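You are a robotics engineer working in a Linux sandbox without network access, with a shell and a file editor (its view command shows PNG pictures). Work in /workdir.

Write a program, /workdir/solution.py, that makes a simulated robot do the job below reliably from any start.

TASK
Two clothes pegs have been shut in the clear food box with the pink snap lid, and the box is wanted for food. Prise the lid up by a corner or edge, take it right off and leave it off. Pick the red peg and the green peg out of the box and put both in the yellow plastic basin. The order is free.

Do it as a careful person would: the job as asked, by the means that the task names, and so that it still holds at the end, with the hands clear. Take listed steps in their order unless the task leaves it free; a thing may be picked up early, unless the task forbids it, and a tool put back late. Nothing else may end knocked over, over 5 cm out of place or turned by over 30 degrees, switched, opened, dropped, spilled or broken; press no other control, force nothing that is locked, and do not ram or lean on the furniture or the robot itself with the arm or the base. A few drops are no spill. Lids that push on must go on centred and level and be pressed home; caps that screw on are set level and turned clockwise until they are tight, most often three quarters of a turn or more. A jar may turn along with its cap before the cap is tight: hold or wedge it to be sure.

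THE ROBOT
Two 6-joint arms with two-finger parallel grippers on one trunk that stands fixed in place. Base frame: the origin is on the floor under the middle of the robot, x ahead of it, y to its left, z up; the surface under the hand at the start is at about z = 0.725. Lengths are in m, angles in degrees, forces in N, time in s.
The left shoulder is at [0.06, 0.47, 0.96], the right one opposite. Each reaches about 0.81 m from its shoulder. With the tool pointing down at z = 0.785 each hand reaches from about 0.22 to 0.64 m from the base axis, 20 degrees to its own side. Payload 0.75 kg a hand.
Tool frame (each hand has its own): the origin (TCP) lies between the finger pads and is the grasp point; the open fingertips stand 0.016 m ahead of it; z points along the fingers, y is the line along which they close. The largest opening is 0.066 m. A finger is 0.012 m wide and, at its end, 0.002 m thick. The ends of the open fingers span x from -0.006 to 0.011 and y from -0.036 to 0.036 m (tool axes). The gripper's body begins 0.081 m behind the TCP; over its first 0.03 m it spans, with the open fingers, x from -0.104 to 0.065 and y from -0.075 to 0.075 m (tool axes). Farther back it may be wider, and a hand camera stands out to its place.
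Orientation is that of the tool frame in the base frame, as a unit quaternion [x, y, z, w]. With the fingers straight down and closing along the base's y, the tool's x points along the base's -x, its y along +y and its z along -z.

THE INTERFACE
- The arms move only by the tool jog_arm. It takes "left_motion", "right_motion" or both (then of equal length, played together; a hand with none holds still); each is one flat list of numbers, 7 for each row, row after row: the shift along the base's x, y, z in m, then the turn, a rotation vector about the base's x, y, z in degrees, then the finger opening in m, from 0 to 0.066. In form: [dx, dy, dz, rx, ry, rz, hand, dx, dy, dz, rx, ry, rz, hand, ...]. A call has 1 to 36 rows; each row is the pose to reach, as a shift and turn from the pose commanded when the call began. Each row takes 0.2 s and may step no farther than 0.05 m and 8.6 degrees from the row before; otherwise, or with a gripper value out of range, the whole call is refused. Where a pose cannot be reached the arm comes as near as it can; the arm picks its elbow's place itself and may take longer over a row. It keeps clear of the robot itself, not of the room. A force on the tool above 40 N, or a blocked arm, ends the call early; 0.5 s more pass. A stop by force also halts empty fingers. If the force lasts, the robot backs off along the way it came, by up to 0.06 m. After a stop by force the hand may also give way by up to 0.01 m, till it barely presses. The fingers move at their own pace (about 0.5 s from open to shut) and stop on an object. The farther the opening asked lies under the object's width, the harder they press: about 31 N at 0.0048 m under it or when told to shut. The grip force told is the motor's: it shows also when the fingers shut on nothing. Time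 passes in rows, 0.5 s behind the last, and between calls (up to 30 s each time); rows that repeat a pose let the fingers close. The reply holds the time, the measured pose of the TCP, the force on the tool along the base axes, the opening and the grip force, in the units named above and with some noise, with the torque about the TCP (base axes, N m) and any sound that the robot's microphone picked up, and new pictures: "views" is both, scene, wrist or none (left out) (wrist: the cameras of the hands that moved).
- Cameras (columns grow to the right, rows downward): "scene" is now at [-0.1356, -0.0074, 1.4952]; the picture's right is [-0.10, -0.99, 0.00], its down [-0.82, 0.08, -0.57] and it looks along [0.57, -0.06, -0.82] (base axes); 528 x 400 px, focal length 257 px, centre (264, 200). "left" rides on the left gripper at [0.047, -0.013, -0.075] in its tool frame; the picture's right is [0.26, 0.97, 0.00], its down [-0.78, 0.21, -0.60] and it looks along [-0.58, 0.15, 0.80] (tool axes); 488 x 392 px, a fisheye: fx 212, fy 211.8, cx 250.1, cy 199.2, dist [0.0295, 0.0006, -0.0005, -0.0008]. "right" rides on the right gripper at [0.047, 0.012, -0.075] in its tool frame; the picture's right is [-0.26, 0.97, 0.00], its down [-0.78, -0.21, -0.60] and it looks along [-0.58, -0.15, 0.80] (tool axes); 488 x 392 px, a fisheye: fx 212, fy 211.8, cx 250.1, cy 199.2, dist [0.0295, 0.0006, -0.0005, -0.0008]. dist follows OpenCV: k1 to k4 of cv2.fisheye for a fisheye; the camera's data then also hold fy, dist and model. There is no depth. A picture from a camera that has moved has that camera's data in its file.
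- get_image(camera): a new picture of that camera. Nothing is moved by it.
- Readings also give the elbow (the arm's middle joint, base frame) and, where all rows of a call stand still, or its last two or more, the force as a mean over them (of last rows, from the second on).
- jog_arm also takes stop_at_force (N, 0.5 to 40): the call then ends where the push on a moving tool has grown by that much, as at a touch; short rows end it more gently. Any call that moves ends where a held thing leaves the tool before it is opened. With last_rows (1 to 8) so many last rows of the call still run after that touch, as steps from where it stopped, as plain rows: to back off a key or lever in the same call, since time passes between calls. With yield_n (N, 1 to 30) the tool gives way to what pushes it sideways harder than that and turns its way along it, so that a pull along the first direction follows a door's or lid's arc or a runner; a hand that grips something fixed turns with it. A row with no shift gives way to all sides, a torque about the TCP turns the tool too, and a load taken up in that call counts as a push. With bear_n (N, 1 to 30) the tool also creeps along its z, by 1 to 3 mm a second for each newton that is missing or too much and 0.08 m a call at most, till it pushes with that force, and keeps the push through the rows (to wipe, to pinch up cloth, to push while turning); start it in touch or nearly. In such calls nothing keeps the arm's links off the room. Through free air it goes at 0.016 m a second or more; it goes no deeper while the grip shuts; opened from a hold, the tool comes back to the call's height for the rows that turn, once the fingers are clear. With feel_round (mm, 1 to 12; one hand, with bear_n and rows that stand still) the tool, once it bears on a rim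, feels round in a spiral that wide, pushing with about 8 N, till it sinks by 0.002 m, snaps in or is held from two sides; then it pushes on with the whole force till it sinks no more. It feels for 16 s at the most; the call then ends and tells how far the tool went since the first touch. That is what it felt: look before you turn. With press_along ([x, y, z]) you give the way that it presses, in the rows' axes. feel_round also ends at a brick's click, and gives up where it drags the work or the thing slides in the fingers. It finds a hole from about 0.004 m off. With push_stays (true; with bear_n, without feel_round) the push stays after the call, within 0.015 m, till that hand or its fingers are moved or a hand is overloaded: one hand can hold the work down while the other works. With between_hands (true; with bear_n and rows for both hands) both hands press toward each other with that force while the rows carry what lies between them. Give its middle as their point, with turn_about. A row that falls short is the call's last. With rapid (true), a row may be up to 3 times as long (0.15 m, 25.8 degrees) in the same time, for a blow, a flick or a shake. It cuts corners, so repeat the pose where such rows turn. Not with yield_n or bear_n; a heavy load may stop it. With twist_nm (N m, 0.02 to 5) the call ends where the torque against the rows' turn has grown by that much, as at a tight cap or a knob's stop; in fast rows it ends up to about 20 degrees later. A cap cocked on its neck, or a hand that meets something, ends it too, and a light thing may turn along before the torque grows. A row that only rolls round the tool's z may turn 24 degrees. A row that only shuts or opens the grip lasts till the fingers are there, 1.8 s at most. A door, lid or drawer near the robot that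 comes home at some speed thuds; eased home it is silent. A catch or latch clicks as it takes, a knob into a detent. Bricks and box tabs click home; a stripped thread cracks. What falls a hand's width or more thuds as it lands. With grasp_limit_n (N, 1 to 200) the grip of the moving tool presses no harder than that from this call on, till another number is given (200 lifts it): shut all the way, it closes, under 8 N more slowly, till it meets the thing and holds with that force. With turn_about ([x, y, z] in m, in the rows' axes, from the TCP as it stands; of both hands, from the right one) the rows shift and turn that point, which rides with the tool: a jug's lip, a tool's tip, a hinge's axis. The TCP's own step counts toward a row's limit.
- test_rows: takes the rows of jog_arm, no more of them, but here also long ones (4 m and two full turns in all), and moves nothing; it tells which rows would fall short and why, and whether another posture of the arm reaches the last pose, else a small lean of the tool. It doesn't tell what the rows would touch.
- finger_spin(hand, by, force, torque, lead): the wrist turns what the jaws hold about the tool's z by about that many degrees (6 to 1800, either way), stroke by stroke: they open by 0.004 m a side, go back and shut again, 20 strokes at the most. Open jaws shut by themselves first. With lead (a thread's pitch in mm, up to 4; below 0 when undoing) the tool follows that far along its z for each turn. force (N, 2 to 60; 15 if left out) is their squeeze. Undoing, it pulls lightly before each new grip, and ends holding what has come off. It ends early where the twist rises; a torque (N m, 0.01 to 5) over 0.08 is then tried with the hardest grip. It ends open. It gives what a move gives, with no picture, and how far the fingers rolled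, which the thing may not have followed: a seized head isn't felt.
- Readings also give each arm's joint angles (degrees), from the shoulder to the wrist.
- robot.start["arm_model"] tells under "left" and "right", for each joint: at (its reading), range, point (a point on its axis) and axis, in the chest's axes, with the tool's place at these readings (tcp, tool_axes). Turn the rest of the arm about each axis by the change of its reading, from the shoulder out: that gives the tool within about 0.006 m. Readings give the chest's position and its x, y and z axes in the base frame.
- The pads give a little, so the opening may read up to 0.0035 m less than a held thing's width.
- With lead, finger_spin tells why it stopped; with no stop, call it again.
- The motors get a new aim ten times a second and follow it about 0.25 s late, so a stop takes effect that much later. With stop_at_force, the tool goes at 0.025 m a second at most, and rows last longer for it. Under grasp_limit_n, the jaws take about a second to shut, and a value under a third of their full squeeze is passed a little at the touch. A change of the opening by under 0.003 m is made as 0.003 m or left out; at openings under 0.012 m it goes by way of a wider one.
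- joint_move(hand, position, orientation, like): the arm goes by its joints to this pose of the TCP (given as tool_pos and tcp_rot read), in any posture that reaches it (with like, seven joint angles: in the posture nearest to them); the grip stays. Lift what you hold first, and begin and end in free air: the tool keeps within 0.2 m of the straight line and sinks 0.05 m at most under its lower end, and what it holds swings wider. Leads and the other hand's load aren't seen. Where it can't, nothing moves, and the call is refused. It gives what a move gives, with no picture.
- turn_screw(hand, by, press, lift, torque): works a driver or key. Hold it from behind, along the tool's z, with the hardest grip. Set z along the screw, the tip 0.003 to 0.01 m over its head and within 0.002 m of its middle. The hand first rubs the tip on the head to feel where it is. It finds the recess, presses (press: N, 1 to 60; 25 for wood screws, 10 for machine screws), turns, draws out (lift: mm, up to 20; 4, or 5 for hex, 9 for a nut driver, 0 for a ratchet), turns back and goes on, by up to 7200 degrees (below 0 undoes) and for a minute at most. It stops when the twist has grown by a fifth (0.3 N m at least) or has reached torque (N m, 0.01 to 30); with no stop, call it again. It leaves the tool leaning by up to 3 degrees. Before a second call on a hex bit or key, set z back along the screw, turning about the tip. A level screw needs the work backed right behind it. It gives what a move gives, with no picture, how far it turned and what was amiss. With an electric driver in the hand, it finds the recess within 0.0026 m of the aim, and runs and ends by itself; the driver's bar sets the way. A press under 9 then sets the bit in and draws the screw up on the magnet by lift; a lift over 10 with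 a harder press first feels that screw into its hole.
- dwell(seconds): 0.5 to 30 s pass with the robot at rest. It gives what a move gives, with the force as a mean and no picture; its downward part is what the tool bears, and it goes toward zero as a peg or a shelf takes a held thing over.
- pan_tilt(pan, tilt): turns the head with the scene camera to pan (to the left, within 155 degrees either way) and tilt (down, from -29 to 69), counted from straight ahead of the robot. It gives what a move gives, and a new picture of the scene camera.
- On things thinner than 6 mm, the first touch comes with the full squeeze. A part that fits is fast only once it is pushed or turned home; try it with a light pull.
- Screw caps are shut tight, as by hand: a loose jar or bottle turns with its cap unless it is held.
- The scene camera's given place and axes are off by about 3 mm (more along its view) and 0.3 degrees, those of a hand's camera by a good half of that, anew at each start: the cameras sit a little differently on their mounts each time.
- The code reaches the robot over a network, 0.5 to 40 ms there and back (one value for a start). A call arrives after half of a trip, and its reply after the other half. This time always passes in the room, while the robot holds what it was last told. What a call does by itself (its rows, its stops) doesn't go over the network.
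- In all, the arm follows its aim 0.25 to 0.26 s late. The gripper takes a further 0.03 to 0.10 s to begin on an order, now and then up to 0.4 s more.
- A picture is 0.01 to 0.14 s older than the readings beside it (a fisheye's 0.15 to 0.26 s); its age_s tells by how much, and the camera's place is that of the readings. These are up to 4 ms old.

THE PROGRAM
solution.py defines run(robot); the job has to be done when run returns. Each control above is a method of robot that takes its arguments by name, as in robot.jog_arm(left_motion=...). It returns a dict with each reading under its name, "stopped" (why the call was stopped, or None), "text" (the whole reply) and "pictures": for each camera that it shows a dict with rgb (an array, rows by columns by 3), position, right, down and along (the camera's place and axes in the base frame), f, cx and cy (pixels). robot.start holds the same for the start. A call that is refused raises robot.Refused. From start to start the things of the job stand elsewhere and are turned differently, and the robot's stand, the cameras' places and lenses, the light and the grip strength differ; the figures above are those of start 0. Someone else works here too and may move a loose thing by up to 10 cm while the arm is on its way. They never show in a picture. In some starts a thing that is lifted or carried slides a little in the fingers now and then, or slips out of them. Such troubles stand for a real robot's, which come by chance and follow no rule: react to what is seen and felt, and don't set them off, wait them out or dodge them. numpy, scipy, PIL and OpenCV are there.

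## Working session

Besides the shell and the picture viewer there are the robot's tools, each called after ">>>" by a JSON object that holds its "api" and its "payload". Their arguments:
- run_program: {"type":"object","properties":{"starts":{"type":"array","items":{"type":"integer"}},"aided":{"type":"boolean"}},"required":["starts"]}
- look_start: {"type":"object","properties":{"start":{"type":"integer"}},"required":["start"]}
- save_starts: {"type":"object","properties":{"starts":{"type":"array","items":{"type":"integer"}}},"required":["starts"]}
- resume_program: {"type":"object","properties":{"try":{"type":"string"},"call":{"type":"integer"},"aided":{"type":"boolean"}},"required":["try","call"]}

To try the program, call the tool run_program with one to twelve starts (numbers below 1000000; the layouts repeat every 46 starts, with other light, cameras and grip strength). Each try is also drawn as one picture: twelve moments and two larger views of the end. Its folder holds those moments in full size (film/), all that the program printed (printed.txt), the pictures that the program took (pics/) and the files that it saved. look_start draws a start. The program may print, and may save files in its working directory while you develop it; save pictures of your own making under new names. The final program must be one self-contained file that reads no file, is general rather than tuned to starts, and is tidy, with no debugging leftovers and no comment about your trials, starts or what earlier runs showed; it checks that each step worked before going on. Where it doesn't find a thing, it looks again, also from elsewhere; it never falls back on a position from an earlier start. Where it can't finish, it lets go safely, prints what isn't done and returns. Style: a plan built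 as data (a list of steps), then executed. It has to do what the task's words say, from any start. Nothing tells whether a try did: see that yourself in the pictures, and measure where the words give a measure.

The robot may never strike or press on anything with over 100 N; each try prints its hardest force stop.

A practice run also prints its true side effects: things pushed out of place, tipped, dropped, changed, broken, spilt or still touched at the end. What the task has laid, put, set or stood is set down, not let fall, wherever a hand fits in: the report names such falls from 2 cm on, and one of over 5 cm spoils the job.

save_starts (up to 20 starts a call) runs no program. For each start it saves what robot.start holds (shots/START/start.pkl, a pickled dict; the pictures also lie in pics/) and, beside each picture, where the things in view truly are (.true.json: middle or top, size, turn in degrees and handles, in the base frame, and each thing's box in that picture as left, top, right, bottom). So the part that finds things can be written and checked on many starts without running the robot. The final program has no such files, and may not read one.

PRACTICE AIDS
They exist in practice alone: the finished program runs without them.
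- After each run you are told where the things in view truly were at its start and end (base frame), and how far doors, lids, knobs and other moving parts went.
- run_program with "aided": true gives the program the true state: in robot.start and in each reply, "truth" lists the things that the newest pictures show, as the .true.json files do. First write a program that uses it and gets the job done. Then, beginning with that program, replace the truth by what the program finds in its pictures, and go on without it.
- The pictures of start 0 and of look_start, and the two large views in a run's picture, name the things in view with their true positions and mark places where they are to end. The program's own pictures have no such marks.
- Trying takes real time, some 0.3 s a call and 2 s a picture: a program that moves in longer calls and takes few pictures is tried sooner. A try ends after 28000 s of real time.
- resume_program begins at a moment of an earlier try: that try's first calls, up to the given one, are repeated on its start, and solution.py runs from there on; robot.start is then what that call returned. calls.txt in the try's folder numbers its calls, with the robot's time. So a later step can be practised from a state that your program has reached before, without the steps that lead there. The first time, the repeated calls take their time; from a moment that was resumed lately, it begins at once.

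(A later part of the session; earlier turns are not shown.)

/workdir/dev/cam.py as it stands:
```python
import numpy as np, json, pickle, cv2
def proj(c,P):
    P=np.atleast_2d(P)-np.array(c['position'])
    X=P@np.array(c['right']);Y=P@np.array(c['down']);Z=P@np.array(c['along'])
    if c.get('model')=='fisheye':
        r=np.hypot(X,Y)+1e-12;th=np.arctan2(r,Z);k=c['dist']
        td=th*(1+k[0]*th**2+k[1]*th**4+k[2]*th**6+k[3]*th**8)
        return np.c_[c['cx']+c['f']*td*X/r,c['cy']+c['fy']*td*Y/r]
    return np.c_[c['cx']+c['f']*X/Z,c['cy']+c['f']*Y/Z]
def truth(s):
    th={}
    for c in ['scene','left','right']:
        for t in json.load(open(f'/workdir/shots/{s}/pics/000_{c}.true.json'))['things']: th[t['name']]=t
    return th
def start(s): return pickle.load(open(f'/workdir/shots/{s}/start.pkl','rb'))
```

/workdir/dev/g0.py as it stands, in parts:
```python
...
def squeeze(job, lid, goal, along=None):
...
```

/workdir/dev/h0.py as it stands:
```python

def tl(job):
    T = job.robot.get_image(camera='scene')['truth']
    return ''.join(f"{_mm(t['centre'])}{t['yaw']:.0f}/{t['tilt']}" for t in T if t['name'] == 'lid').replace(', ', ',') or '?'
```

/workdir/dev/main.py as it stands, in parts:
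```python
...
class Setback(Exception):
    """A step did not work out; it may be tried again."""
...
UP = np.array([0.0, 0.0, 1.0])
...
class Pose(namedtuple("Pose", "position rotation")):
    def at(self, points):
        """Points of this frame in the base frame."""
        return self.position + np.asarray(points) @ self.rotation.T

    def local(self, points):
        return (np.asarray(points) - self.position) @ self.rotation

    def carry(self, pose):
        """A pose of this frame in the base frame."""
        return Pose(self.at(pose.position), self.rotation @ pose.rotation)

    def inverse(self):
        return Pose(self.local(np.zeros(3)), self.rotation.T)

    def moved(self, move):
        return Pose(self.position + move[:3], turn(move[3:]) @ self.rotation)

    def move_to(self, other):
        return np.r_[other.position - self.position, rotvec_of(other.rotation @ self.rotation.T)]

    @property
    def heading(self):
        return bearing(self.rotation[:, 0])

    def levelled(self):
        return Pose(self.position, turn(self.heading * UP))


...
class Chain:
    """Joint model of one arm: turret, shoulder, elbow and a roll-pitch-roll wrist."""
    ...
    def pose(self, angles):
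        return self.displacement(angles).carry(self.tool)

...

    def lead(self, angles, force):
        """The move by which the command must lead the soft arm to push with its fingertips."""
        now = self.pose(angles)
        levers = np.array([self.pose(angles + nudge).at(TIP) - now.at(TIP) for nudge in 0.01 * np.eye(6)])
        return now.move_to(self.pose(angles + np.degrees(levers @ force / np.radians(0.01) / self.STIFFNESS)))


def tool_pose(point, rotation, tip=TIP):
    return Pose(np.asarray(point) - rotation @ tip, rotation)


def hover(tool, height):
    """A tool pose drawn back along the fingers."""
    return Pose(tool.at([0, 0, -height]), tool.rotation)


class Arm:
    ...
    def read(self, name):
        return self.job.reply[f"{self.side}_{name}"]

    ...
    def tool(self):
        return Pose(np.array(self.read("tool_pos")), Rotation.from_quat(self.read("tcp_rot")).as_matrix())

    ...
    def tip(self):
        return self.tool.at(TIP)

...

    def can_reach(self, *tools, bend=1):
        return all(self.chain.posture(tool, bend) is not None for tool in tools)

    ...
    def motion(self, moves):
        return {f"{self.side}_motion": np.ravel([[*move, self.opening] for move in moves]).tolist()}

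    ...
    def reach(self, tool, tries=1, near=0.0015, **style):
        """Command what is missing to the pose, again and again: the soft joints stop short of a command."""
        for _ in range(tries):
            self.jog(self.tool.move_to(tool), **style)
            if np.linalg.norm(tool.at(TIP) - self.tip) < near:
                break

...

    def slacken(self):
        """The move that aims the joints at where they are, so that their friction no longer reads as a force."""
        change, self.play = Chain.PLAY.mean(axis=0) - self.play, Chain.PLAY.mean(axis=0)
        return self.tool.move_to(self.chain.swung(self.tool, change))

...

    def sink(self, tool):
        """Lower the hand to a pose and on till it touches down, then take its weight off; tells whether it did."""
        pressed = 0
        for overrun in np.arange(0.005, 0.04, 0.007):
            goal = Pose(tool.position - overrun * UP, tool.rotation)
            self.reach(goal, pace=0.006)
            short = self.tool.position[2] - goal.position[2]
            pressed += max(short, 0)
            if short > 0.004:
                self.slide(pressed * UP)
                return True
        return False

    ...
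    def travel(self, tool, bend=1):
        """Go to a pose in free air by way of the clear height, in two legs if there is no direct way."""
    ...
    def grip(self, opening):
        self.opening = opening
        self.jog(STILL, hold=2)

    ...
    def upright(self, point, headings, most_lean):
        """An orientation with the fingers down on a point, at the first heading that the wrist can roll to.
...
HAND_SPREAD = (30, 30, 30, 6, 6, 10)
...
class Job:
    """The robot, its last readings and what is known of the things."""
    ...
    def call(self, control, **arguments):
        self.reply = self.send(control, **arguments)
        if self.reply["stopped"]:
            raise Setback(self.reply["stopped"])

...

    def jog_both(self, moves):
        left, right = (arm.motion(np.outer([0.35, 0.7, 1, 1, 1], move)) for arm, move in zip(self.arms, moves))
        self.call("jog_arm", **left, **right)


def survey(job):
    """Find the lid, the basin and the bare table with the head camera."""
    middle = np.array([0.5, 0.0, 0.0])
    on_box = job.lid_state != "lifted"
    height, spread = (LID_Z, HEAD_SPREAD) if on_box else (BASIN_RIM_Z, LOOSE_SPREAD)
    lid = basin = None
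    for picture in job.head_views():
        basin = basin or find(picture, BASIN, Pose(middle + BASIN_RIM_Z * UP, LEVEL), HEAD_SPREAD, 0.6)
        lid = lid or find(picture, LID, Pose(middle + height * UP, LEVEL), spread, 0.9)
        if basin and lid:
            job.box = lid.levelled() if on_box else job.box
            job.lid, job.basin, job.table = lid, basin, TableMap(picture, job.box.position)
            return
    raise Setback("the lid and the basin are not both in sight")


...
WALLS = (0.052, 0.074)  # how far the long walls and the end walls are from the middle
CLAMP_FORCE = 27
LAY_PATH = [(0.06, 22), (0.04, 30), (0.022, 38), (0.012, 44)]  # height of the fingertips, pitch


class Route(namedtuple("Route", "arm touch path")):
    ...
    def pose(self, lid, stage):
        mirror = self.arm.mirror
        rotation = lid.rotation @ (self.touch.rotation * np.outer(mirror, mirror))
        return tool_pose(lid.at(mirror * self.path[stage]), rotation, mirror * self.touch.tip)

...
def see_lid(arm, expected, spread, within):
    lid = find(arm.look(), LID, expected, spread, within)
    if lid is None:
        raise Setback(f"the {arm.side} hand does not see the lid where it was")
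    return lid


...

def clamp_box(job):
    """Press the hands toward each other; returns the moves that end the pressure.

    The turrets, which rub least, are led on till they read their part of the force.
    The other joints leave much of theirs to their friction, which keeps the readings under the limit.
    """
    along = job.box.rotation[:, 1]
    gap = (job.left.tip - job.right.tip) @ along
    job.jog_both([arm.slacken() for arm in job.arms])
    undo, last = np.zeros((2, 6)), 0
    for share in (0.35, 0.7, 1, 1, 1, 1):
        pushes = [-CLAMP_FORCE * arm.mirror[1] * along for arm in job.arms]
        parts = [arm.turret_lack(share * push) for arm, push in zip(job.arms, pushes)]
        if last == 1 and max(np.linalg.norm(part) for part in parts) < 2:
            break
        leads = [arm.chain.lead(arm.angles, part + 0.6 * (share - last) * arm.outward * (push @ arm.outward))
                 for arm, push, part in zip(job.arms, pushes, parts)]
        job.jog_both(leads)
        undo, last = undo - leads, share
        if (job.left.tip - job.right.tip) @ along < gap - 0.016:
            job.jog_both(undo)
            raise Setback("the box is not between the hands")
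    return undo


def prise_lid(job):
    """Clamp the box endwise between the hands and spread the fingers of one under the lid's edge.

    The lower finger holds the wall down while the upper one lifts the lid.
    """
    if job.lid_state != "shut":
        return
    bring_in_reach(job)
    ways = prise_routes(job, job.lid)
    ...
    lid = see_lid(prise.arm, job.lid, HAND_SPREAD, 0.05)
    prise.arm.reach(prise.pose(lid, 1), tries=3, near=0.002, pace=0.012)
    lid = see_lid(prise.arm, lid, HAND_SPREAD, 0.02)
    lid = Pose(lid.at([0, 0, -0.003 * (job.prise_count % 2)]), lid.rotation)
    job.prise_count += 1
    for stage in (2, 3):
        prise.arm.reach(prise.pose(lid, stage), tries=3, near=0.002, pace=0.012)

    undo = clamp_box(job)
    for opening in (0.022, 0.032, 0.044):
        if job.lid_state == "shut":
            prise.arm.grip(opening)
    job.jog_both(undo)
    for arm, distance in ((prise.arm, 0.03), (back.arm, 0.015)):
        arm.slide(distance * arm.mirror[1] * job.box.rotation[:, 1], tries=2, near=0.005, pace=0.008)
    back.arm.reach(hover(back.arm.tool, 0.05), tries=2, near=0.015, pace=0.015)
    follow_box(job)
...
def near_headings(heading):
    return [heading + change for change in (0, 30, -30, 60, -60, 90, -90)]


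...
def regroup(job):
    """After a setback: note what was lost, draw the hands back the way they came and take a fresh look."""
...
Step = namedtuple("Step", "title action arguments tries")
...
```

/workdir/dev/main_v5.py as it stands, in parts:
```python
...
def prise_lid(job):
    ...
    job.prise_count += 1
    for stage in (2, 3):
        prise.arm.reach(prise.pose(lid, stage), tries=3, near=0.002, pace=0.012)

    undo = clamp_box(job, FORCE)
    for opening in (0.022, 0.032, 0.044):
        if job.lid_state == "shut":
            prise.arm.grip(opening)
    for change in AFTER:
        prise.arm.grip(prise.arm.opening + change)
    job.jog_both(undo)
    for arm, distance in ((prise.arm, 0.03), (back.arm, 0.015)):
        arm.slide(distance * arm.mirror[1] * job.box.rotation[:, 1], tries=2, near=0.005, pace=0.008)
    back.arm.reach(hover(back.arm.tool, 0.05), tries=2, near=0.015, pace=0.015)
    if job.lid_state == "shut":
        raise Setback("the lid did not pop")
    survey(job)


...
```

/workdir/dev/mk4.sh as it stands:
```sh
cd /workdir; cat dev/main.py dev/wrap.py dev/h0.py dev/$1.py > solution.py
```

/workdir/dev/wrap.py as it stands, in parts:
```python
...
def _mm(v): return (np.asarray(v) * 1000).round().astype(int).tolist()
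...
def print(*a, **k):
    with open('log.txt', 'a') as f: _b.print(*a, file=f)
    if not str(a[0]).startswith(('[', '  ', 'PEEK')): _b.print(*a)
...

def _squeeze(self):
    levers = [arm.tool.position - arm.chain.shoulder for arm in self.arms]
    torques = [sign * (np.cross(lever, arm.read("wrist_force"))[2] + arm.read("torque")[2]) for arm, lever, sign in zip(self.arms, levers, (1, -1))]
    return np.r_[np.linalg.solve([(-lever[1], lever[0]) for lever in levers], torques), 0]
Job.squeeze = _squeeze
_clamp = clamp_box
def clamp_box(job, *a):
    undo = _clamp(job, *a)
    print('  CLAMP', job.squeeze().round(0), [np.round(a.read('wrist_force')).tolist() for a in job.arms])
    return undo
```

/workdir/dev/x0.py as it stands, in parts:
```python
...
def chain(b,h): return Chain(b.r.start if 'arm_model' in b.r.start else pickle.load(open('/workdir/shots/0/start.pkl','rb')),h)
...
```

```bash
cd /workdir; python3 - <<'E'
s=open('dev/main.py').read()
def rep(a,b,n=1):
    global s
    assert s.count(a)==n,(a,s.count(a))
    s=s.replace(a,b)
def cut(a,b,new):
    global s
    i=s.index(a); j=s.index(b,i); s=s[:i]+new+s[j:]
cut('    def lead(self, angles, force):','\n\ndef tool_pose','''    def move(self, angles, change):
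        return self.pose(angles).move_to(self.pose(angles + change))

    def levers(self, angles):
        """For each joint, the torque that it takes per unit of force and of torque at the tool."""
        return np.array([self.move(angles, nudge) for nudge in 0.01 * np.eye(6)]) * np.repeat([np.degrees(100), 100], 3)
''')
cut('    def slacken(self):','    def sink(','')
rep('''    def can_reach(self''','''    @property
    def efforts(self):
        """The joints' torques beyond those that bear the arm."""
        return -self.chain.levers(self.angles) @ np.r_[self.read("wrist_force"), self.read("torque")]

    def can_reach(self''')
cut('''    @property
    def outward(self):''','''    @property
    def angles''','')
cut('    def jog_both(self, moves):','\n\ndef survey','''    def jog_both(self, aims, changes):
        """Change the aims of the joints of both arms at once."""
        left, right = (arm.motion([arm.chain.move(angles, share * change) for share in (0.35, 0.7, 1, 1, 1)])
                       for arm, angles, change in zip(self.arms, aims, changes))
        self.call("jog_arm", **left, **right)
''')
cut('def clamp_box(job):','def prise_lid','''def squeeze(job):
    """The force between the hands along the box, from the efforts of the turrets, which rub least."""
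    levers = [-arm.mirror[1] * arm.chain.levers(arm.angles)[0, :2] for arm in job.arms]
    return np.linalg.solve(levers, [arm.efforts[0] for arm in job.arms]) @ job.box.rotation[:2, 1]


def clamp_box(job):
    """Press the hands toward each other; returns the joints' aims and the changes that end the pressure.

    The turrets make up the force and keep the hands from sliding along the walls.
    The elbows leave some of their part to friction, which keeps the readings under the force limit.
    """
    def span():
        return job.box.local(job.left.tip) - job.box.local(job.right.tip)

    first_span, last = span(), 0
    aims = first_aims = np.array([arm.angles + np.r_[arm.play, 0, 0, 0] for arm in job.arms])
    for force in CLAMP_FORCE * np.array([0.2, 0.45, 0.7, 0.9, 1, 1, 1, 1]):
        slip, gap, _ = span() - first_span
        lack = force - squeeze(job)
        if abs(slip) > 0.018 or gap < -0.016:
            job.jog_both(aims, first_aims - aims)
            raise Setback("the box does not stay between the hands")
        if last == CLAMP_FORCE and abs(lack) < 2:
            break
        changes = []
        for arm in job.arms:
            levers = arm.chain.levers(arm.angles)[:, :3] @ job.box.rotation[:, 1]
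            torques = -arm.mirror[1] * levers * [1, 1, 0.7, 1, 1, 1]
            wanted = (force - last) * torques
            wanted[0] = lack * torques[0]
            wanted[1:3] += 0.6 * (last * torques - arm.efforts)[1:3]
            change = wanted / Chain.STIFFNESS
            change[0] -= 0.35 * slip / levers[0]
            changes.append(np.degrees(change))
        job.jog_both(aims, changes)
        aims, last = aims + changes, force
    return aims, first_aims - aims


''')
rep('''    undo = clamp_box(job)''','''    release = clamp_box(job)''')
rep('''    job.jog_both(undo)
''','''    for change in AFTER:
        prise.arm.grip(prise.arm.opening + change)
    job.jog_both(*release)
''')
rep('CLAMP_FORCE = 27\n','CLAMP_FORCE = 27\nAFTER = []\n')
open('dev/main.py','w').write(s)
w=open('dev/wrap.py').read()
i=w.index('def _squeeze(self):')
w=w[:i]+'''_clamp = clamp_box
def clamp_box(job, *a):
    undo = _clamp(job, *a)
    print('  CLAMP', round(squeeze(job)), [np.round(a.read('wrist_force')).tolist() for a in job.arms])
    return undo
'''
open('dev/wrap.py','w').write(w)
E
cat > dev/h11.py <<'E'
def tt(job):
    D = {t['name']: t for t in job.robot.get_image(camera='scene')['truth']}
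    return D.get('lid'), D.get('food box')
def rel(job):
    l, b = tt(job)
    if not l or not b: return f"z{l and round(1000*l['centre'][2])-816}t{l and l['tilt']}y{l and l['yaw']}"
    return f"y{b['yaw']-90:.0f}t{b['tilt']}+{round(1000*(l['centre'][2]-b['centre'][2]))-27}"
OUT = []
_clamp2 = clamp_box
_jb = Job.jog_both
TR = []
def _jb2(self, *a):
    try: _jb(self, *a)
    finally: TR.append((self.left.tip - self.right.tip, np.linalg.norm(self.right.read('wrist_force'))))
Job.jog_both = _jb2
def clamp_box(job):
    z = job.right.tip[2]; s0 = job.left.tip - job.right.tip; TR.clear()
    try: return _clamp2(job)
    finally:
        OUT.append(f"n{len(TR)} s{_mm([t[0][0]-s0[0] for t in TR])} R{max(t[1] for t in TR):.0f} z{round(1000*(job.right.tip[2]-z)):+d} F{squeeze(job):.0f} {rel(job)}".replace(', ',','))
_grip = Arm.grip
def _g(self, o):
    before = self.job.lid_state
    _grip(self, o)
    OUT.append(f"{round(1000*self.read('opening'))}" + (':' + rel(self.job) if self.job.lid_state == 'loose' else 'x'))
Arm.grip = _g
_send = Job.send
def _s(self, control, **a):
    import inspect
    before = self.lid_state; r = _send(self, control, **a)
    if before == 'loose' and self.lid_state == 'shut':
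        where = [f.function for f in inspect.stack()[1:10] if f.function in ('grip', 'jog_both', 'slide', 'park', 'prise_lid', 'press')][0]
        if where != 'press': OUT.append('SNAP@' + where + ''.join(k[0] for k in a))
    return r
Job.send = _s
def press(job):
    l = job.left; rot = l.upright(job.lid.position, near_headings(0), 45); l.opening = 0
    l.travel(hover(tool_pose(job.lid.position, rot), 0.07))
    lid = see_lid(l, job.lid, HAND_SPREAD, 0.05)
    l.reach(hover(tool_pose(lid.position, rot), 0.02), tries=2)
    p = l.tool
    for k in range(6):
        l.reach(tool_pose(lid.position - 0.012 * UP, rot), pace=0.01)
        if job.lid_state == 'shut': break
    l.reach(hover(p, 0.03), tries=3)
    survey(job)
def test(job):
    global AFTER
    for k, after in enumerate(VARIANTS):
        AFTER = after
        job.prise_count = 0; OUT.clear()
        try:
            prise_lid(job); OUT.append('ok')
            l = tt(job)[0]; OUT.append(f"{_mm(l['centre'])[:2]}{l['yaw']:.0f}".replace(' ', ''))
            if k < len(VARIANTS) - 1: press(job)
        except Setback as e:
            OUT.append(str(e)[:32]); regroup(job)
        print(k, *OUT)
        if job.lid_state != 'shut': break
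VARIANTS = [[], [0.007], [], [0.007]]
PLAN = [Step("find", survey, (), 1), Step("test", test, (), 1)]
E
sh dev/mk4.sh h11; python3 - <<'E'
import sys; sys.path.insert(0,'/workdir/dev')
from main import *
from cam import start
class R: Refused=RuntimeError
r=R(); r.start=start(0); job=Job(r)
print(job.right.chain.levers(np.array([66.3,62.8,46.9,-40,22,-95])).round(2)); print(job.left.efforts.round(2), squeeze.__doc__)
E
```

```text
[[-0.65  0.34  0.    0.    0.    1.  ]
 [-0.05 -0.12 -0.73 -0.92  0.4   0.  ]
 [-0.09 -0.2  -0.44 -0.92  0.4   0.  ]
 [-0.06  0.01 -0.05  0.38  0.86 -0.34]
 [ 0.06 -0.16 -0.11 -0.79  0.11 -0.61]
 [-0.    0.    0.    0.53  0.61 -0.58]]
[ 0.1  -0.16 -0.24  0.02 -0.08 -0.03] The force between the hands along the box, from the efforts of the turrets, which rub least.
```

>>> {"api": "run_program", "payload": {"starts": [12,38,28,0], "aided": true}}

```text
start 12: the program ran to its end; ended at 285 s after 225 calls; force stops 0; side effects: none; picture: runs/065_start12/film.png
truly, at the start (base frame, m): food box middle [0.4, 0.246, 0.789], turned 90.0 degrees; plastic basin middle [0.352, -0.042, 0.751], turned 116.0 degrees; lid middle [0.4, 0.246, 0.816], turned 90.0 degrees; round chopping board middle [0.42, 0.246, 0.742], turned 90.0 degrees; clothes peg middle [0.601, 0.44, 0.73], turned 90.0 degrees; clothes peg jaw middle [0.601, 0.451, 0.73], turned to -0.0 degrees (shut 0.0, open 26.0)
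truly, at the end (base frame, m): food box middle [0.392, 0.246, 0.789], turned 98.0 degrees; clothes peg middle [0.379, 0.243, 0.769], turned 95.0 degrees; plastic basin middle [0.352, -0.042, 0.751], turned 116.0 degrees; clothes peg middle [0.402, 0.266, 0.769], turned 95.0 degrees; tea cup middle [0.502, -0.569, 0.781], turned 90.0 degrees; tea cup middle [0.508, -0.645, 0.781], turned 90.0 degrees; tea cup middle [0.573, -0.648, 0.781], turned 90.0 degrees; garlic clove middle [0.486, -0.77, 0.732], turned 111.0 degrees; teapot lid middle [0.668, -0.616, 0.888], turned -120.0 degrees; lid middle [0.392, 0.246, 0.817], turned 97.0 degrees; clothes peg jaw middle [0.401, 0.277, 0.769], turned to -0.0 degrees (shut 0.0, open 26.0); garlic clove middle [0.527, -0.772, 0.732], turned 161.0 degrees; clothes peg jaw middle [0.378, 0.253, 0.769], turned to -0.0 degrees (shut 0.0, open 26.0); tea tray middle [0.615, -0.5, 0.742], turned 87.0 degrees; teapot middle [0.67, -0.613, 0.818], turned -120.0 degrees; stone pestle middle [0.584, -0.799, 0.8], turned 90.0 degrees
truly, parts that move: clothes peg jaw turns from 0 (shut) to 26 (open) degrees: -0 at the start, -0 to -0 on the way, -0 at the end; clothes peg jaw turns from 0 (shut) to 26 (open) degrees: -0 at the start, -0 to -0 on the way, -0 at the end; clothes peg jaw turns from 0 (shut) to 26 (open) degrees: -0 at the start, -0 to -0 on the way, -0 at the end; clothes peg jaw turns from 0 (shut) to 26 (open) degrees: -0 at the start, -0 to -0 on the way, -0 at the end; clothes peg jaw turns from 0 (shut) to 26 (open) degrees: -0 at the start, -0 to -0 on the way, -0 at the end; clothes peg jaw turns from 0 (shut) to 26 (open) degrees: -0 at the start, -0 to -0 on the way, -0 at the end; clothes peg jaw turns from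 0 (shut) to 26 (open) degrees: -0 at the start, -0 to -0 on the way, -0 at the end; clothes peg jaw turns from 0 (shut) to 26 (open) degrees: -0 at the start, -0 to -0 on the way, -0 at the end
0 n7 s[-3,-2,1,2,3,2,2] R28 z+2 F26 y2t1+1 21:y2t1+3 ok [397,248]93
1 n6 s[-2,-1,0,4,5,5] R29 z+0 F25 y2t5+1 21:y2t6+2 27:y2t6+2 ok [398,247]94
2 n6 s[-2,-1,1,2,2,3] R29 z-1 F27 y5t2+0 21:y6t2+2 ok [396,247]96
3 n8 s[-2,-2,-1,1,2,3,3,2] R26 z+1 F27 y6t2+1 21:y7t3+2 27:y7t3+4 ok [392,246]97
Done: the lid is off and both pegs are in the basin.

start 38: the program ran to its end; ended at 233 s after 182 calls; force stops 2, the hardest at 40 N; side effects: none; picture: runs/065_start38/film.png
truly, at the start (base frame, m): food box middle [0.4, 0.275, 0.789], turned 90.0 degrees; plastic basin middle [0.531, 0.001, 0.751], turned -5.0 degrees; lid middle [0.4, 0.275, 0.816], turned 90.0 degrees; round chopping board middle [0.42, 0.275, 0.742], turned 90.0 degrees; clothes peg middle [0.601, 0.469, 0.73], turned 90.0 degrees; clothes peg jaw middle [0.601, 0.48, 0.73], turned to -0.0 degrees (shut 0.0, open 26.0)
truly, at the end (base frame, m): food box middle [0.408, 0.262, 0.789], turned 90.0 degrees; clothes peg middle [0.399, 0.258, 0.769], turned 88.0 degrees; plastic basin middle [0.531, 0.001, 0.751], turned -5.0 degrees; clothes peg middle [0.424, 0.279, 0.769], turned 88.0 degrees; tea cup middle [0.501, -0.569, 0.781], turned 90.0 degrees; tea cup middle [0.508, -0.645, 0.781], turned 90.0 degrees; tea cup middle [0.572, -0.648, 0.781], turned 90.0 degrees; lid middle [0.408, 0.262, 0.817], turned 90.0 degrees; teapot lid middle [0.668, -0.616, 0.888], turned -120.0 degrees; clothes peg jaw middle [0.424, 0.29, 0.769], turned to -0.0 degrees (shut 0.0,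 open 26.0); clothes peg jaw middle [0.399, 0.269, 0.769], turned to -0.0 degrees (shut 0.0, open 26.0); tea tray middle [0.615, -0.5, 0.742], turned 87.0 degrees; teapot middle [0.669, -0.613, 0.818], turned -120.0 degrees; round chopping board middle [0.42, 0.275, 0.742], turned 90.0 degrees; stone pestle middle [0.584, -0.799, 0.8], turned 90.0 degrees
truly, parts that move: clothes peg jaw turns from 0 (shut) to 26 (open) degrees: -0 at the start, -0 to -0 on the way, -0 at the end; clothes peg jaw turns from 0 (shut) to 26 (open) degrees: -0 at the start, -0 to -0 on the way, -0 at the end; clothes peg jaw turns from 0 (shut) to 26 (open) degrees: -0 at the start, -0 to -0 on the way, -0 at the end; clothes peg jaw turns from 0 (shut) to 26 (open) degrees: -0 at the start, -0 to -0 on the way, -0 at the end; clothes peg jaw turns from 0 (shut) to 26 (open) degrees: -0 at the start, -0 to -0 on the way, -0 at the end; clothes peg jaw turns from 0 (shut) to 26 (open) degrees: -0 at the start, -0 to -0 on the way, -0 at the end; clothes peg jaw turns from 0 (shut) to 26 (open) degrees: -0 at the start, -0 to -0 on the way, -0 at the end; clothes peg jaw turns from 0 (shut) to 26 (open) degrees: -0 at the start, -0 to -0 on the way, -0 at the end
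0 n5 s[-1,-2,1,3,5] R28 z-1 F1 y-2t0+1 stopped in row 5 (right hand): t
1 n7 s[-2,-2,1,2,4,4,4] R23 z+3 F26 y-5t5+0 21:y-5t8+1 27:y-5t7+3 ok [403,270]91
2 n5 s[0,-1,3,5,6] R30 z-1 F1 y-2t0+1 stopped in row 4 (right hand): t
3 n7 s[-1,1,1,2,3,2,4] R23 z+3 F28 y-3t1+0 21:y-2t2+3 27:y-2t3+4 ok [408,262]90
Done: the lid is off and both pegs are in the basin.

start 28: the program ran to its end; ended at 283 s after 228 calls; force stops 0; side effects: none; picture: runs/065_start28/film.png
truly, at the start (base frame, m): food box middle [0.45, 0.236, 0.789], turned 90.0 degrees; plastic basin middle [0.455, -0.056, 0.751], turned -170.0 degrees; lid middle [0.45, 0.236, 0.816], turned 90.0 degrees; round chopping board middle [0.47, 0.236, 0.742], turned 90.0 degrees; clothes peg middle [0.651, 0.43, 0.73], turned 90.0 degrees; clothes peg jaw middle [0.651, 0.441, 0.73], turned to -0.0 degrees (shut 0.0, open 26.0)
truly, at the end (base frame, m): food box middle [0.468, 0.225, 0.789], turned 92.0 degrees; clothes peg middle [0.462, 0.219, 0.769], turned 91.0 degrees; plastic basin middle [0.455, -0.056, 0.751], turned -170.0 degrees; clothes peg middle [0.479, 0.244, 0.769], turned 92.0 degrees; tea cup middle [0.552, -0.569, 0.781], turned 90.0 degrees; tea cup middle [0.558, -0.645, 0.781], turned 90.0 degrees; tea cup middle [0.623, -0.648, 0.781], turned 90.0 degrees; garlic clove middle [0.536, -0.77, 0.732], turned 111.0 degrees; teapot lid middle [0.718, -0.616, 0.888], turned -120.0 degrees; lid middle [0.468, 0.225, 0.817], turned 91.0 degrees; garlic clove middle [0.577, -0.772, 0.732], turned 161.0 degrees; clothes peg jaw middle [0.479, 0.255, 0.769], turned to -0.0 degrees (shut 0.0, open 26.0); tea tray middle [0.665, -0.5, 0.742], turned 87.0 degrees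; clothes peg jaw middle [0.461, 0.23, 0.769], turned to -0.0 degrees (shut 0.0, open 26.0); stone pestle middle [0.634, -0.799, 0.8], turned 90.0 degrees; teapot middle [0.72, -0.613, 0.818], turned -120.0 degrees
truly, parts that move: clothes peg jaw turns from 0 (shut) to 26 (open) degrees: -0 at the start, -0 to -0 on the way, -0 at the end; clothes peg jaw turns from 0 (shut) to 26 (open) degrees: -0 at the start, -0 to -0 on the way, -0 at the end; clothes peg jaw turns from 0 (shut) to 26 (open) degrees: -0 at the start, -0 to -0 on the way, -0 at the end; clothes peg jaw turns from 0 (shut) to 26 (open) degrees: -0 at the start, -0 to -0 on the way, -0 at the end; clothes peg jaw turns from 0 (shut) to 26 (open) degrees: -0 at the start, -0 to -0 on the way, -0 at the end; clothes peg jaw turns from 0 (shut) to 26 (open) degrees: -0 at the start, -0 to -0 on the way, -0 at the end; clothes peg jaw turns from 0 (shut) to 26 (open) degrees: -0 at the start, -0 to -0 on the way, -0 at the end; clothes peg jaw turns from 0 (shut) to 26 (open) degrees: -0 at the start, -0 to -0 on the way, -0 at the end
0 n5 s[1,1,2,2,3] R26 z-3 F26 y-1t3+1 19:y-1t4+4 ok [452,238]91
1 n5 s[1,2,2,3,3] R22 z+0 F26 y0t3+1 20x 30:y0t10+1 37:y1t10+1 ok [457,241]93
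2 n6 s[-1,1,1,3,4,4] R29 z+2 F26 y1t5+0 19:y1t5+2 ok [463,243]95
3 n6 s[0,2,1,3,4,3] R24 z+1 F26 y0t0+0 20:y0t0+2 27:y0t0+4 ok [468,225]91
Done: the lid is off and both pegs are in the basin.

start 0: the program crashed; ended at 57 s after 45 calls; force stops 0; side effects: none; picture: runs/065_start0/film.png
truly, at the start (base frame, m): food box middle [0.45, 0.02, 0.789], turned 90.0 degrees; plastic basin middle [0.364, -0.228, 0.751], turned -159.0 degrees; lid middle [0.45, 0.02, 0.816], turned 90.0 degrees; round chopping board middle [0.47, 0.02, 0.742], turned 90.0 degrees; clothes peg middle [0.651, 0.214, 0.73], turned 90.0 degrees; clothes peg jaw middle [0.651, 0.225, 0.73], turned to -0.0 degrees (shut 0.0, open 26.0)
truly, at the end (base frame, m): food box middle [0.45, 0.024, 0.789], turned 91.0 degrees; clothes peg middle [0.441, 0.017, 0.769], turned 91.0 degrees; plastic basin middle [0.364, -0.228, 0.751], turned -159.0 degrees; clothes peg middle [0.465, 0.038, 0.769], turned 90.0 degrees; tea cup middle [0.552, -0.719, 0.781], turned 90.0 degrees; tea cup middle [0.558, -0.795, 0.781], turned 90.0 degrees; tea tray middle [0.665, -0.65, 0.742], turned 87.0 degrees; tea cup middle [0.623, -0.798, 0.781], turned 90.0 degrees
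truly, parts that move: clothes peg jaw turns from 0 (shut) to 26 (open) degrees: -0 at the start, -0 to -0 on the way, -0 at the end; clothes peg jaw turns from 0 (shut) to 26 (open) degrees: -0 at the start, -0 to -0 on the way, -0 at the end; clothes peg jaw turns from 0 (shut) to 26 (open) degrees: -0 at the start, -0 to -0 on the way, -0 at the end; clothes peg jaw turns from 0 (shut) to 26 (open) degrees: -0 at the start, -0 to -0 on the way, -0 at the end; clothes peg jaw turns from 0 (shut) to 26 (open) degrees: -0 at the start, -0 to -0 on the way, -0 at the end; clothes peg jaw turns from 0 (shut) to 26 (open) degrees: -0 at the start, -0 to -0 on the way, -0 at the end; clothes peg jaw turns from 0 (shut) to 26 (open) degrees: -0 at the start, -0 to -0 on the way, -0 at the end; clothes peg jaw turns from 0 (shut) to 26 (open) degrees: -0 at the start, -0 to -0 on the way, -0 at the end
Traceback (most recent call last):
  File "solution.py", line 1194, in run
    if not carry_out(job, step):
           ~~~~~~~~~^^^^^^^^^^^
  File "solution.py", line 1184, in carry_out
    step.action(job, *step.arguments)
    ~~~~~~~~~~~^^^^^^^^^^^^^^^^^^^^^^
  File "solution.py", line 1311, in test
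    l = tt(job)[0]; OUT.append(f"{_mm(l['centre'])[:2]}{l['yaw']:.0f}".replace(' ', ''))
                                      ~^^^^^^^^^^
TypeError: 'NoneType' object is not subscriptable
```

```bash
cd /workdir; grep -E "clamp_box r|<_jb2.* r |_jb2.* r " runs/065_start38/log.txt | cut -c1-120 | head -30;  grep -E "_jb2.* l " runs/065_start38/log.txt | cut -c1-120 | head -8; grep -E "_jb2.* r " runs/065_start12/log.txt | cut -c1-120 | head -16
```

```text
[33.4] jog_both<_jb2 r [1, 1, 6] -> [386, 220, 815] F [-14, -24, 5] 0.0661 q   
[35.0] jog_both<_jb2 r [-6, 3, 4] -> [387, 220, 815] F [3, 0, 1] 0.0661 q   
[36.5] jog_both<_jb2 r [-11, 8, 11] -> [385, 221, 816] F [1, -10, 1] 0.0661 q   
[38.1] jog_both<_jb2 r [-9, 6, 9] -> [384, 221, 815] F [-4, -27, -1] 0.0661 q   
[40.0] jog_both<_jb2 r [-6, 2, -4] -> [383, 220, 813] F [-6, -10, 0] 0.0661 q   stopped in row 5 (right hand): the force
[80.9] jog_both<_jb2 r [2, 1, 12] -> [385, 214, 824] F [0, -4, 2] 0.0661 q   
[82.5] jog_both<_jb2 r [-6, 5, 9] -> [385, 214, 823] F [-2, -11, 0] 0.0661 q   
[84.0] jog_both<_jb2 r [-12, 6, 3] -> [383, 215, 824] F [1, -11, 1] 0.0661 q   
[85.6] jog_both<_jb2 r [-7, 5, 8] -> [383, 215, 825] F [4, -13, 0] 0.0661 q   
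[87.2] jog_both<_jb2 r [-4, 2, 4] -> [384, 216, 826] F [3, -16, 1] 0.0661 q   
[88.8] jog_both<_jb2 r [1, 0, 3] -> [384, 215, 826] F [-2, -23, 1] 0.0661 q   
[90.3] jog_both<_jb2 r [1, -1, 0] -> [384, 215, 826] F [4, -11, -4] 0.0661 q   
[95.2] jog_both<_jb2 r [24, -19, -40] -> [386, 213, 823] F [-6, -12, 7] 0.0661 q   
[154.8] jog_both<_jb2 r [0, 1, 6] -> [394, 212, 816] F [-15, -26, 5] 0.0661 q   
[156.4] jog_both<_jb2 r [-9, 4, 4] -> [395, 213, 817] F [-9, -22, 4] 0.0661 q   
[158.0] jog_both<_jb2 r [-9, 5, 6] -> [393, 213, 816] F [-10, -28, 3] 0.0661 q   
[159.5] jog_both<_jb2 r [-8, 4, 3] -> [393, 213, 816] F [9, 0, 1] 0.0661 q   
[160.7] jog_both<_jb2 r [-1, 3, 13] -> [392, 212, 815] F [-6, -9, 0] 0.0661 q   stopped in row 4 (right hand): the force
[202.2] jog_both<_jb2 r [1, 2, 10] -> [393, 214, 814] F [-6, -22, 5] 0.0661 q   
[203.8] jog_both<_jb2 r [-10, 6, 8] -> [391, 215, 813] F [-2, -16, 2] 0.0661 q   
[205.3] jog_both<_jb2 r [-7, 4, 6] -> [392, 215, 814] F [4, 3, -2] 0.0661 q   
[206.9] jog_both<_jb2 r [-12, 7, 9] -> [391, 214, 814] F [8, 1, -6] 0.0661 q   
[208.5] jog_both<_jb2 r [-5, 3, 2] -> [391, 214, 813] F [6, -6, -2] 0.0661 q   
[210.1] jog_both<_jb2 r [0, 1, 4] -> [392, 214, 814] F [7, -3, -4] 0.0661 q   
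[211.6] jog_both<_jb2 r [0, 0, 2] -> [392, 214, 814] F [3, -21, -2] 0.0661 q   
[216.5] jog_both<_jb2 r [34, -24, -39] -> [393, 214, 813] F [-3, -7, 6] 0.0661 q   
[33.4] jog_both<_jb2 l [-1, 0, -4] -> [417, 354, 792] F [7, 6, -7] 0.0072 q   
[35.0] jog_both<_jb2 l [-1, -3, -1] -> [417, 353, 792] F [3, 6, -3] 0.007 q   
[36.5] jog_both<_jb2 l [-3, -6, -1] -> [419, 354, 792] F [-2, 13, 4] 0.007 q   
[38.1] jog_both<_jb2 l [-2, -6, 1] -> [419, 354, 792] F [-2, 18, 0] 0.007 q   
[40.0] jog_both<_jb2 l [-2, -5, 0] -> [421, 354, 792] F [3, 1, -2] 0.0072 q   stopped in row 5 (right hand): the force o
[80.9] jog_both<_jb2 l [-2, 0, -4] -> [421, 351, 792] F [5, 4, -7] 0.0072 q   
[82.5] jog_both<_jb2 l [-2, -3, -2] -> [422, 350, 792] F [2, 5, -1] 0.0072 q   
[84.0] jog_both<_jb2 l [-3, -6, -1] -> [423, 350, 792] F [2, 13, 1] 0.0072 q   
[34.4] jog_both<_jb2 r [1, 2, 10] -> [402, 190, 811] F [-1, -5, 1] 0.0659 q   
[36.0] jog_both<_jb2 r [-9, 6, 7] -> [401, 191, 811] F [-1, -17, 1] 0.0659 q   
[37.6] jog_both<_jb2 r [-10, 6, 5] -> [399, 191, 812] F [2, -12, 0] 0.0659 q   
[39.2] jog_both<_jb2 r [-7, 5, 7] -> [399, 191, 812] F [-1, -28, 1] 0.0662 q   
[40.7] jog_both<_jb2 r [-3, 1, 1] -> [398, 191, 812] F [5, -10, -1] 0.0662 q   
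[42.3] jog_both<_jb2 r [0, 1, 4] -> [399, 191, 813] F [6, -14, -2] 0.0662 q   
[43.9] jog_both<_jb2 r [0, 0, 1] -> [399, 191, 813] F [8, -7, -5] 0.0662 q   
[47.2] jog_both<_jb2 r [28, -22, -35] -> [401, 190, 811] F [-4, -17, 5] 0.0659 q   
[105.6] jog_both<_jb2 r [1, 0, -2] -> [411, 183, 836] F [2, 2, -3] 0.0659 q   
[107.2] jog_both<_jb2 r [-8, 5, 0] -> [410, 184, 836] F [10, 7, -4] 0.0659 q   
[108.8] jog_both<_jb2 r [-10, 6, 3] -> [409, 185, 837] F [5, -6, -1] 0.0659 q   
[110.4] jog_both<_jb2 r [-12, 7, 5] -> [407, 186, 836] F [0, -21, 1] 0.0659 q   
[111.9] jog_both<_jb2 r [-8, 4, 1] -> [407, 185, 836] F [-4, -29, 3] 0.0659 q   
[113.5] jog_both<_jb2 r [-1, 0, 1] -> [407, 185, 835] F [3, -22, 2] 0.0659 q   
[118.3] jog_both<_jb2 r [38, -22, -8] -> [411, 184, 836] F [-1, -2, -3] 0.0659 q   
[177.3] jog_both<_jb2 r [-2, 2, 6] -> [418, 180, 833] F [6, 1, 0] 0.0659 q   
```

```bash
cd /workdir; python3 - <<'E'
s=open('dev/main.py').read()
def rep(a,b,n=1):
    global s
    assert s.count(a)==n,(a,s.count(a))
    s=s.replace(a,b)
def cut(a,b,new):
    global s
    i=s.index(a); j=s.index(b,i); s=s[:i]+new+s[j:]
cut('def clamp_box(job):','def prise_lid','''def clamp_box(job):
    """Press the hands toward each other; returns the joints' aims and the changes that end the pressure.

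    The turrets make up the force and keep the hands from sliding along the walls.  In the right arm,
    which is the more stretched, every move jolts the force reading, so the left one finishes alone.
    """
    def span():
        return job.box.local(job.left.tip) - job.box.local(job.right.tip)

    first_span, last = span(), 0
    aims = first_aims = np.array([arm.angles + np.r_[arm.play, 0, 0, 0] for arm in job.arms])
    for stage, force in enumerate(CLAMP_FORCE * np.array([0.15, 0.4, 0.7, 1, 1, 1, 1])):
        slip, gap, _ = span() - first_span
        lack = force - squeeze(job)
        if abs(slip) > 0.018 or gap < -0.016:
            job.jog_both(aims, first_aims - aims)
            raise Setback("the box does not stay between the hands")
        if force == last and lack < 1.5:
            break
        changes = np.zeros((2, 6))
        for arm, change in zip(job.arms, changes):
            levers = arm.chain.levers(arm.angles)[:, :3] @ job.box.rotation[:, 1]
            torques = -arm.mirror[1] * levers * CLAMP_SHARES
            wanted = (force - last) * torques
            wanted[0] = lack * torques[0]
            wanted[1:3] += (last * torques - arm.efforts)[1:3] / (stage + 1.5)
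            change[:] = np.degrees(wanted / Chain.STIFFNESS)
            change[0] -= np.degrees(0.35 * slip / levers[0]) * (force > last)
        if force == last:
            changes *= [[1.5], [0]]
        job.jog_both(aims, changes)
        aims, last = aims + changes, force
    return aims, first_aims - aims


''')
rep('''    for change in AFTER:
        prise.arm.grip(prise.arm.opening + change)
''','''    prise.arm.grip(prise.arm.opening + 0.007)  # a lid that has only just let go would snap back
''')
rep('CLAMP_FORCE = 27\nAFTER = []\n','CLAMP_FORCE = 26\nCLAMP_SHARES = np.array([1, 1.2, 0.6, 1, 1, 1])  # of each joint\'s load; friction bears the rest\n')
open('dev/main.py','w').write(s)
h=open('dev/h11.py').read()
h=h.replace("""l = tt(job)[0]; OUT.append(f"{_mm(l['centre'])[:2]}{l['yaw']:.0f}".replace(' ', ''))""","""OUT.append(f"{_mm(job.box.position)[:2]}{job.box.heading:.0f}".replace(' ', ''))""")
open('dev/h11.py','w').write(h)
E
sh dev/mk4.sh h11
```

```text
(no output)
```

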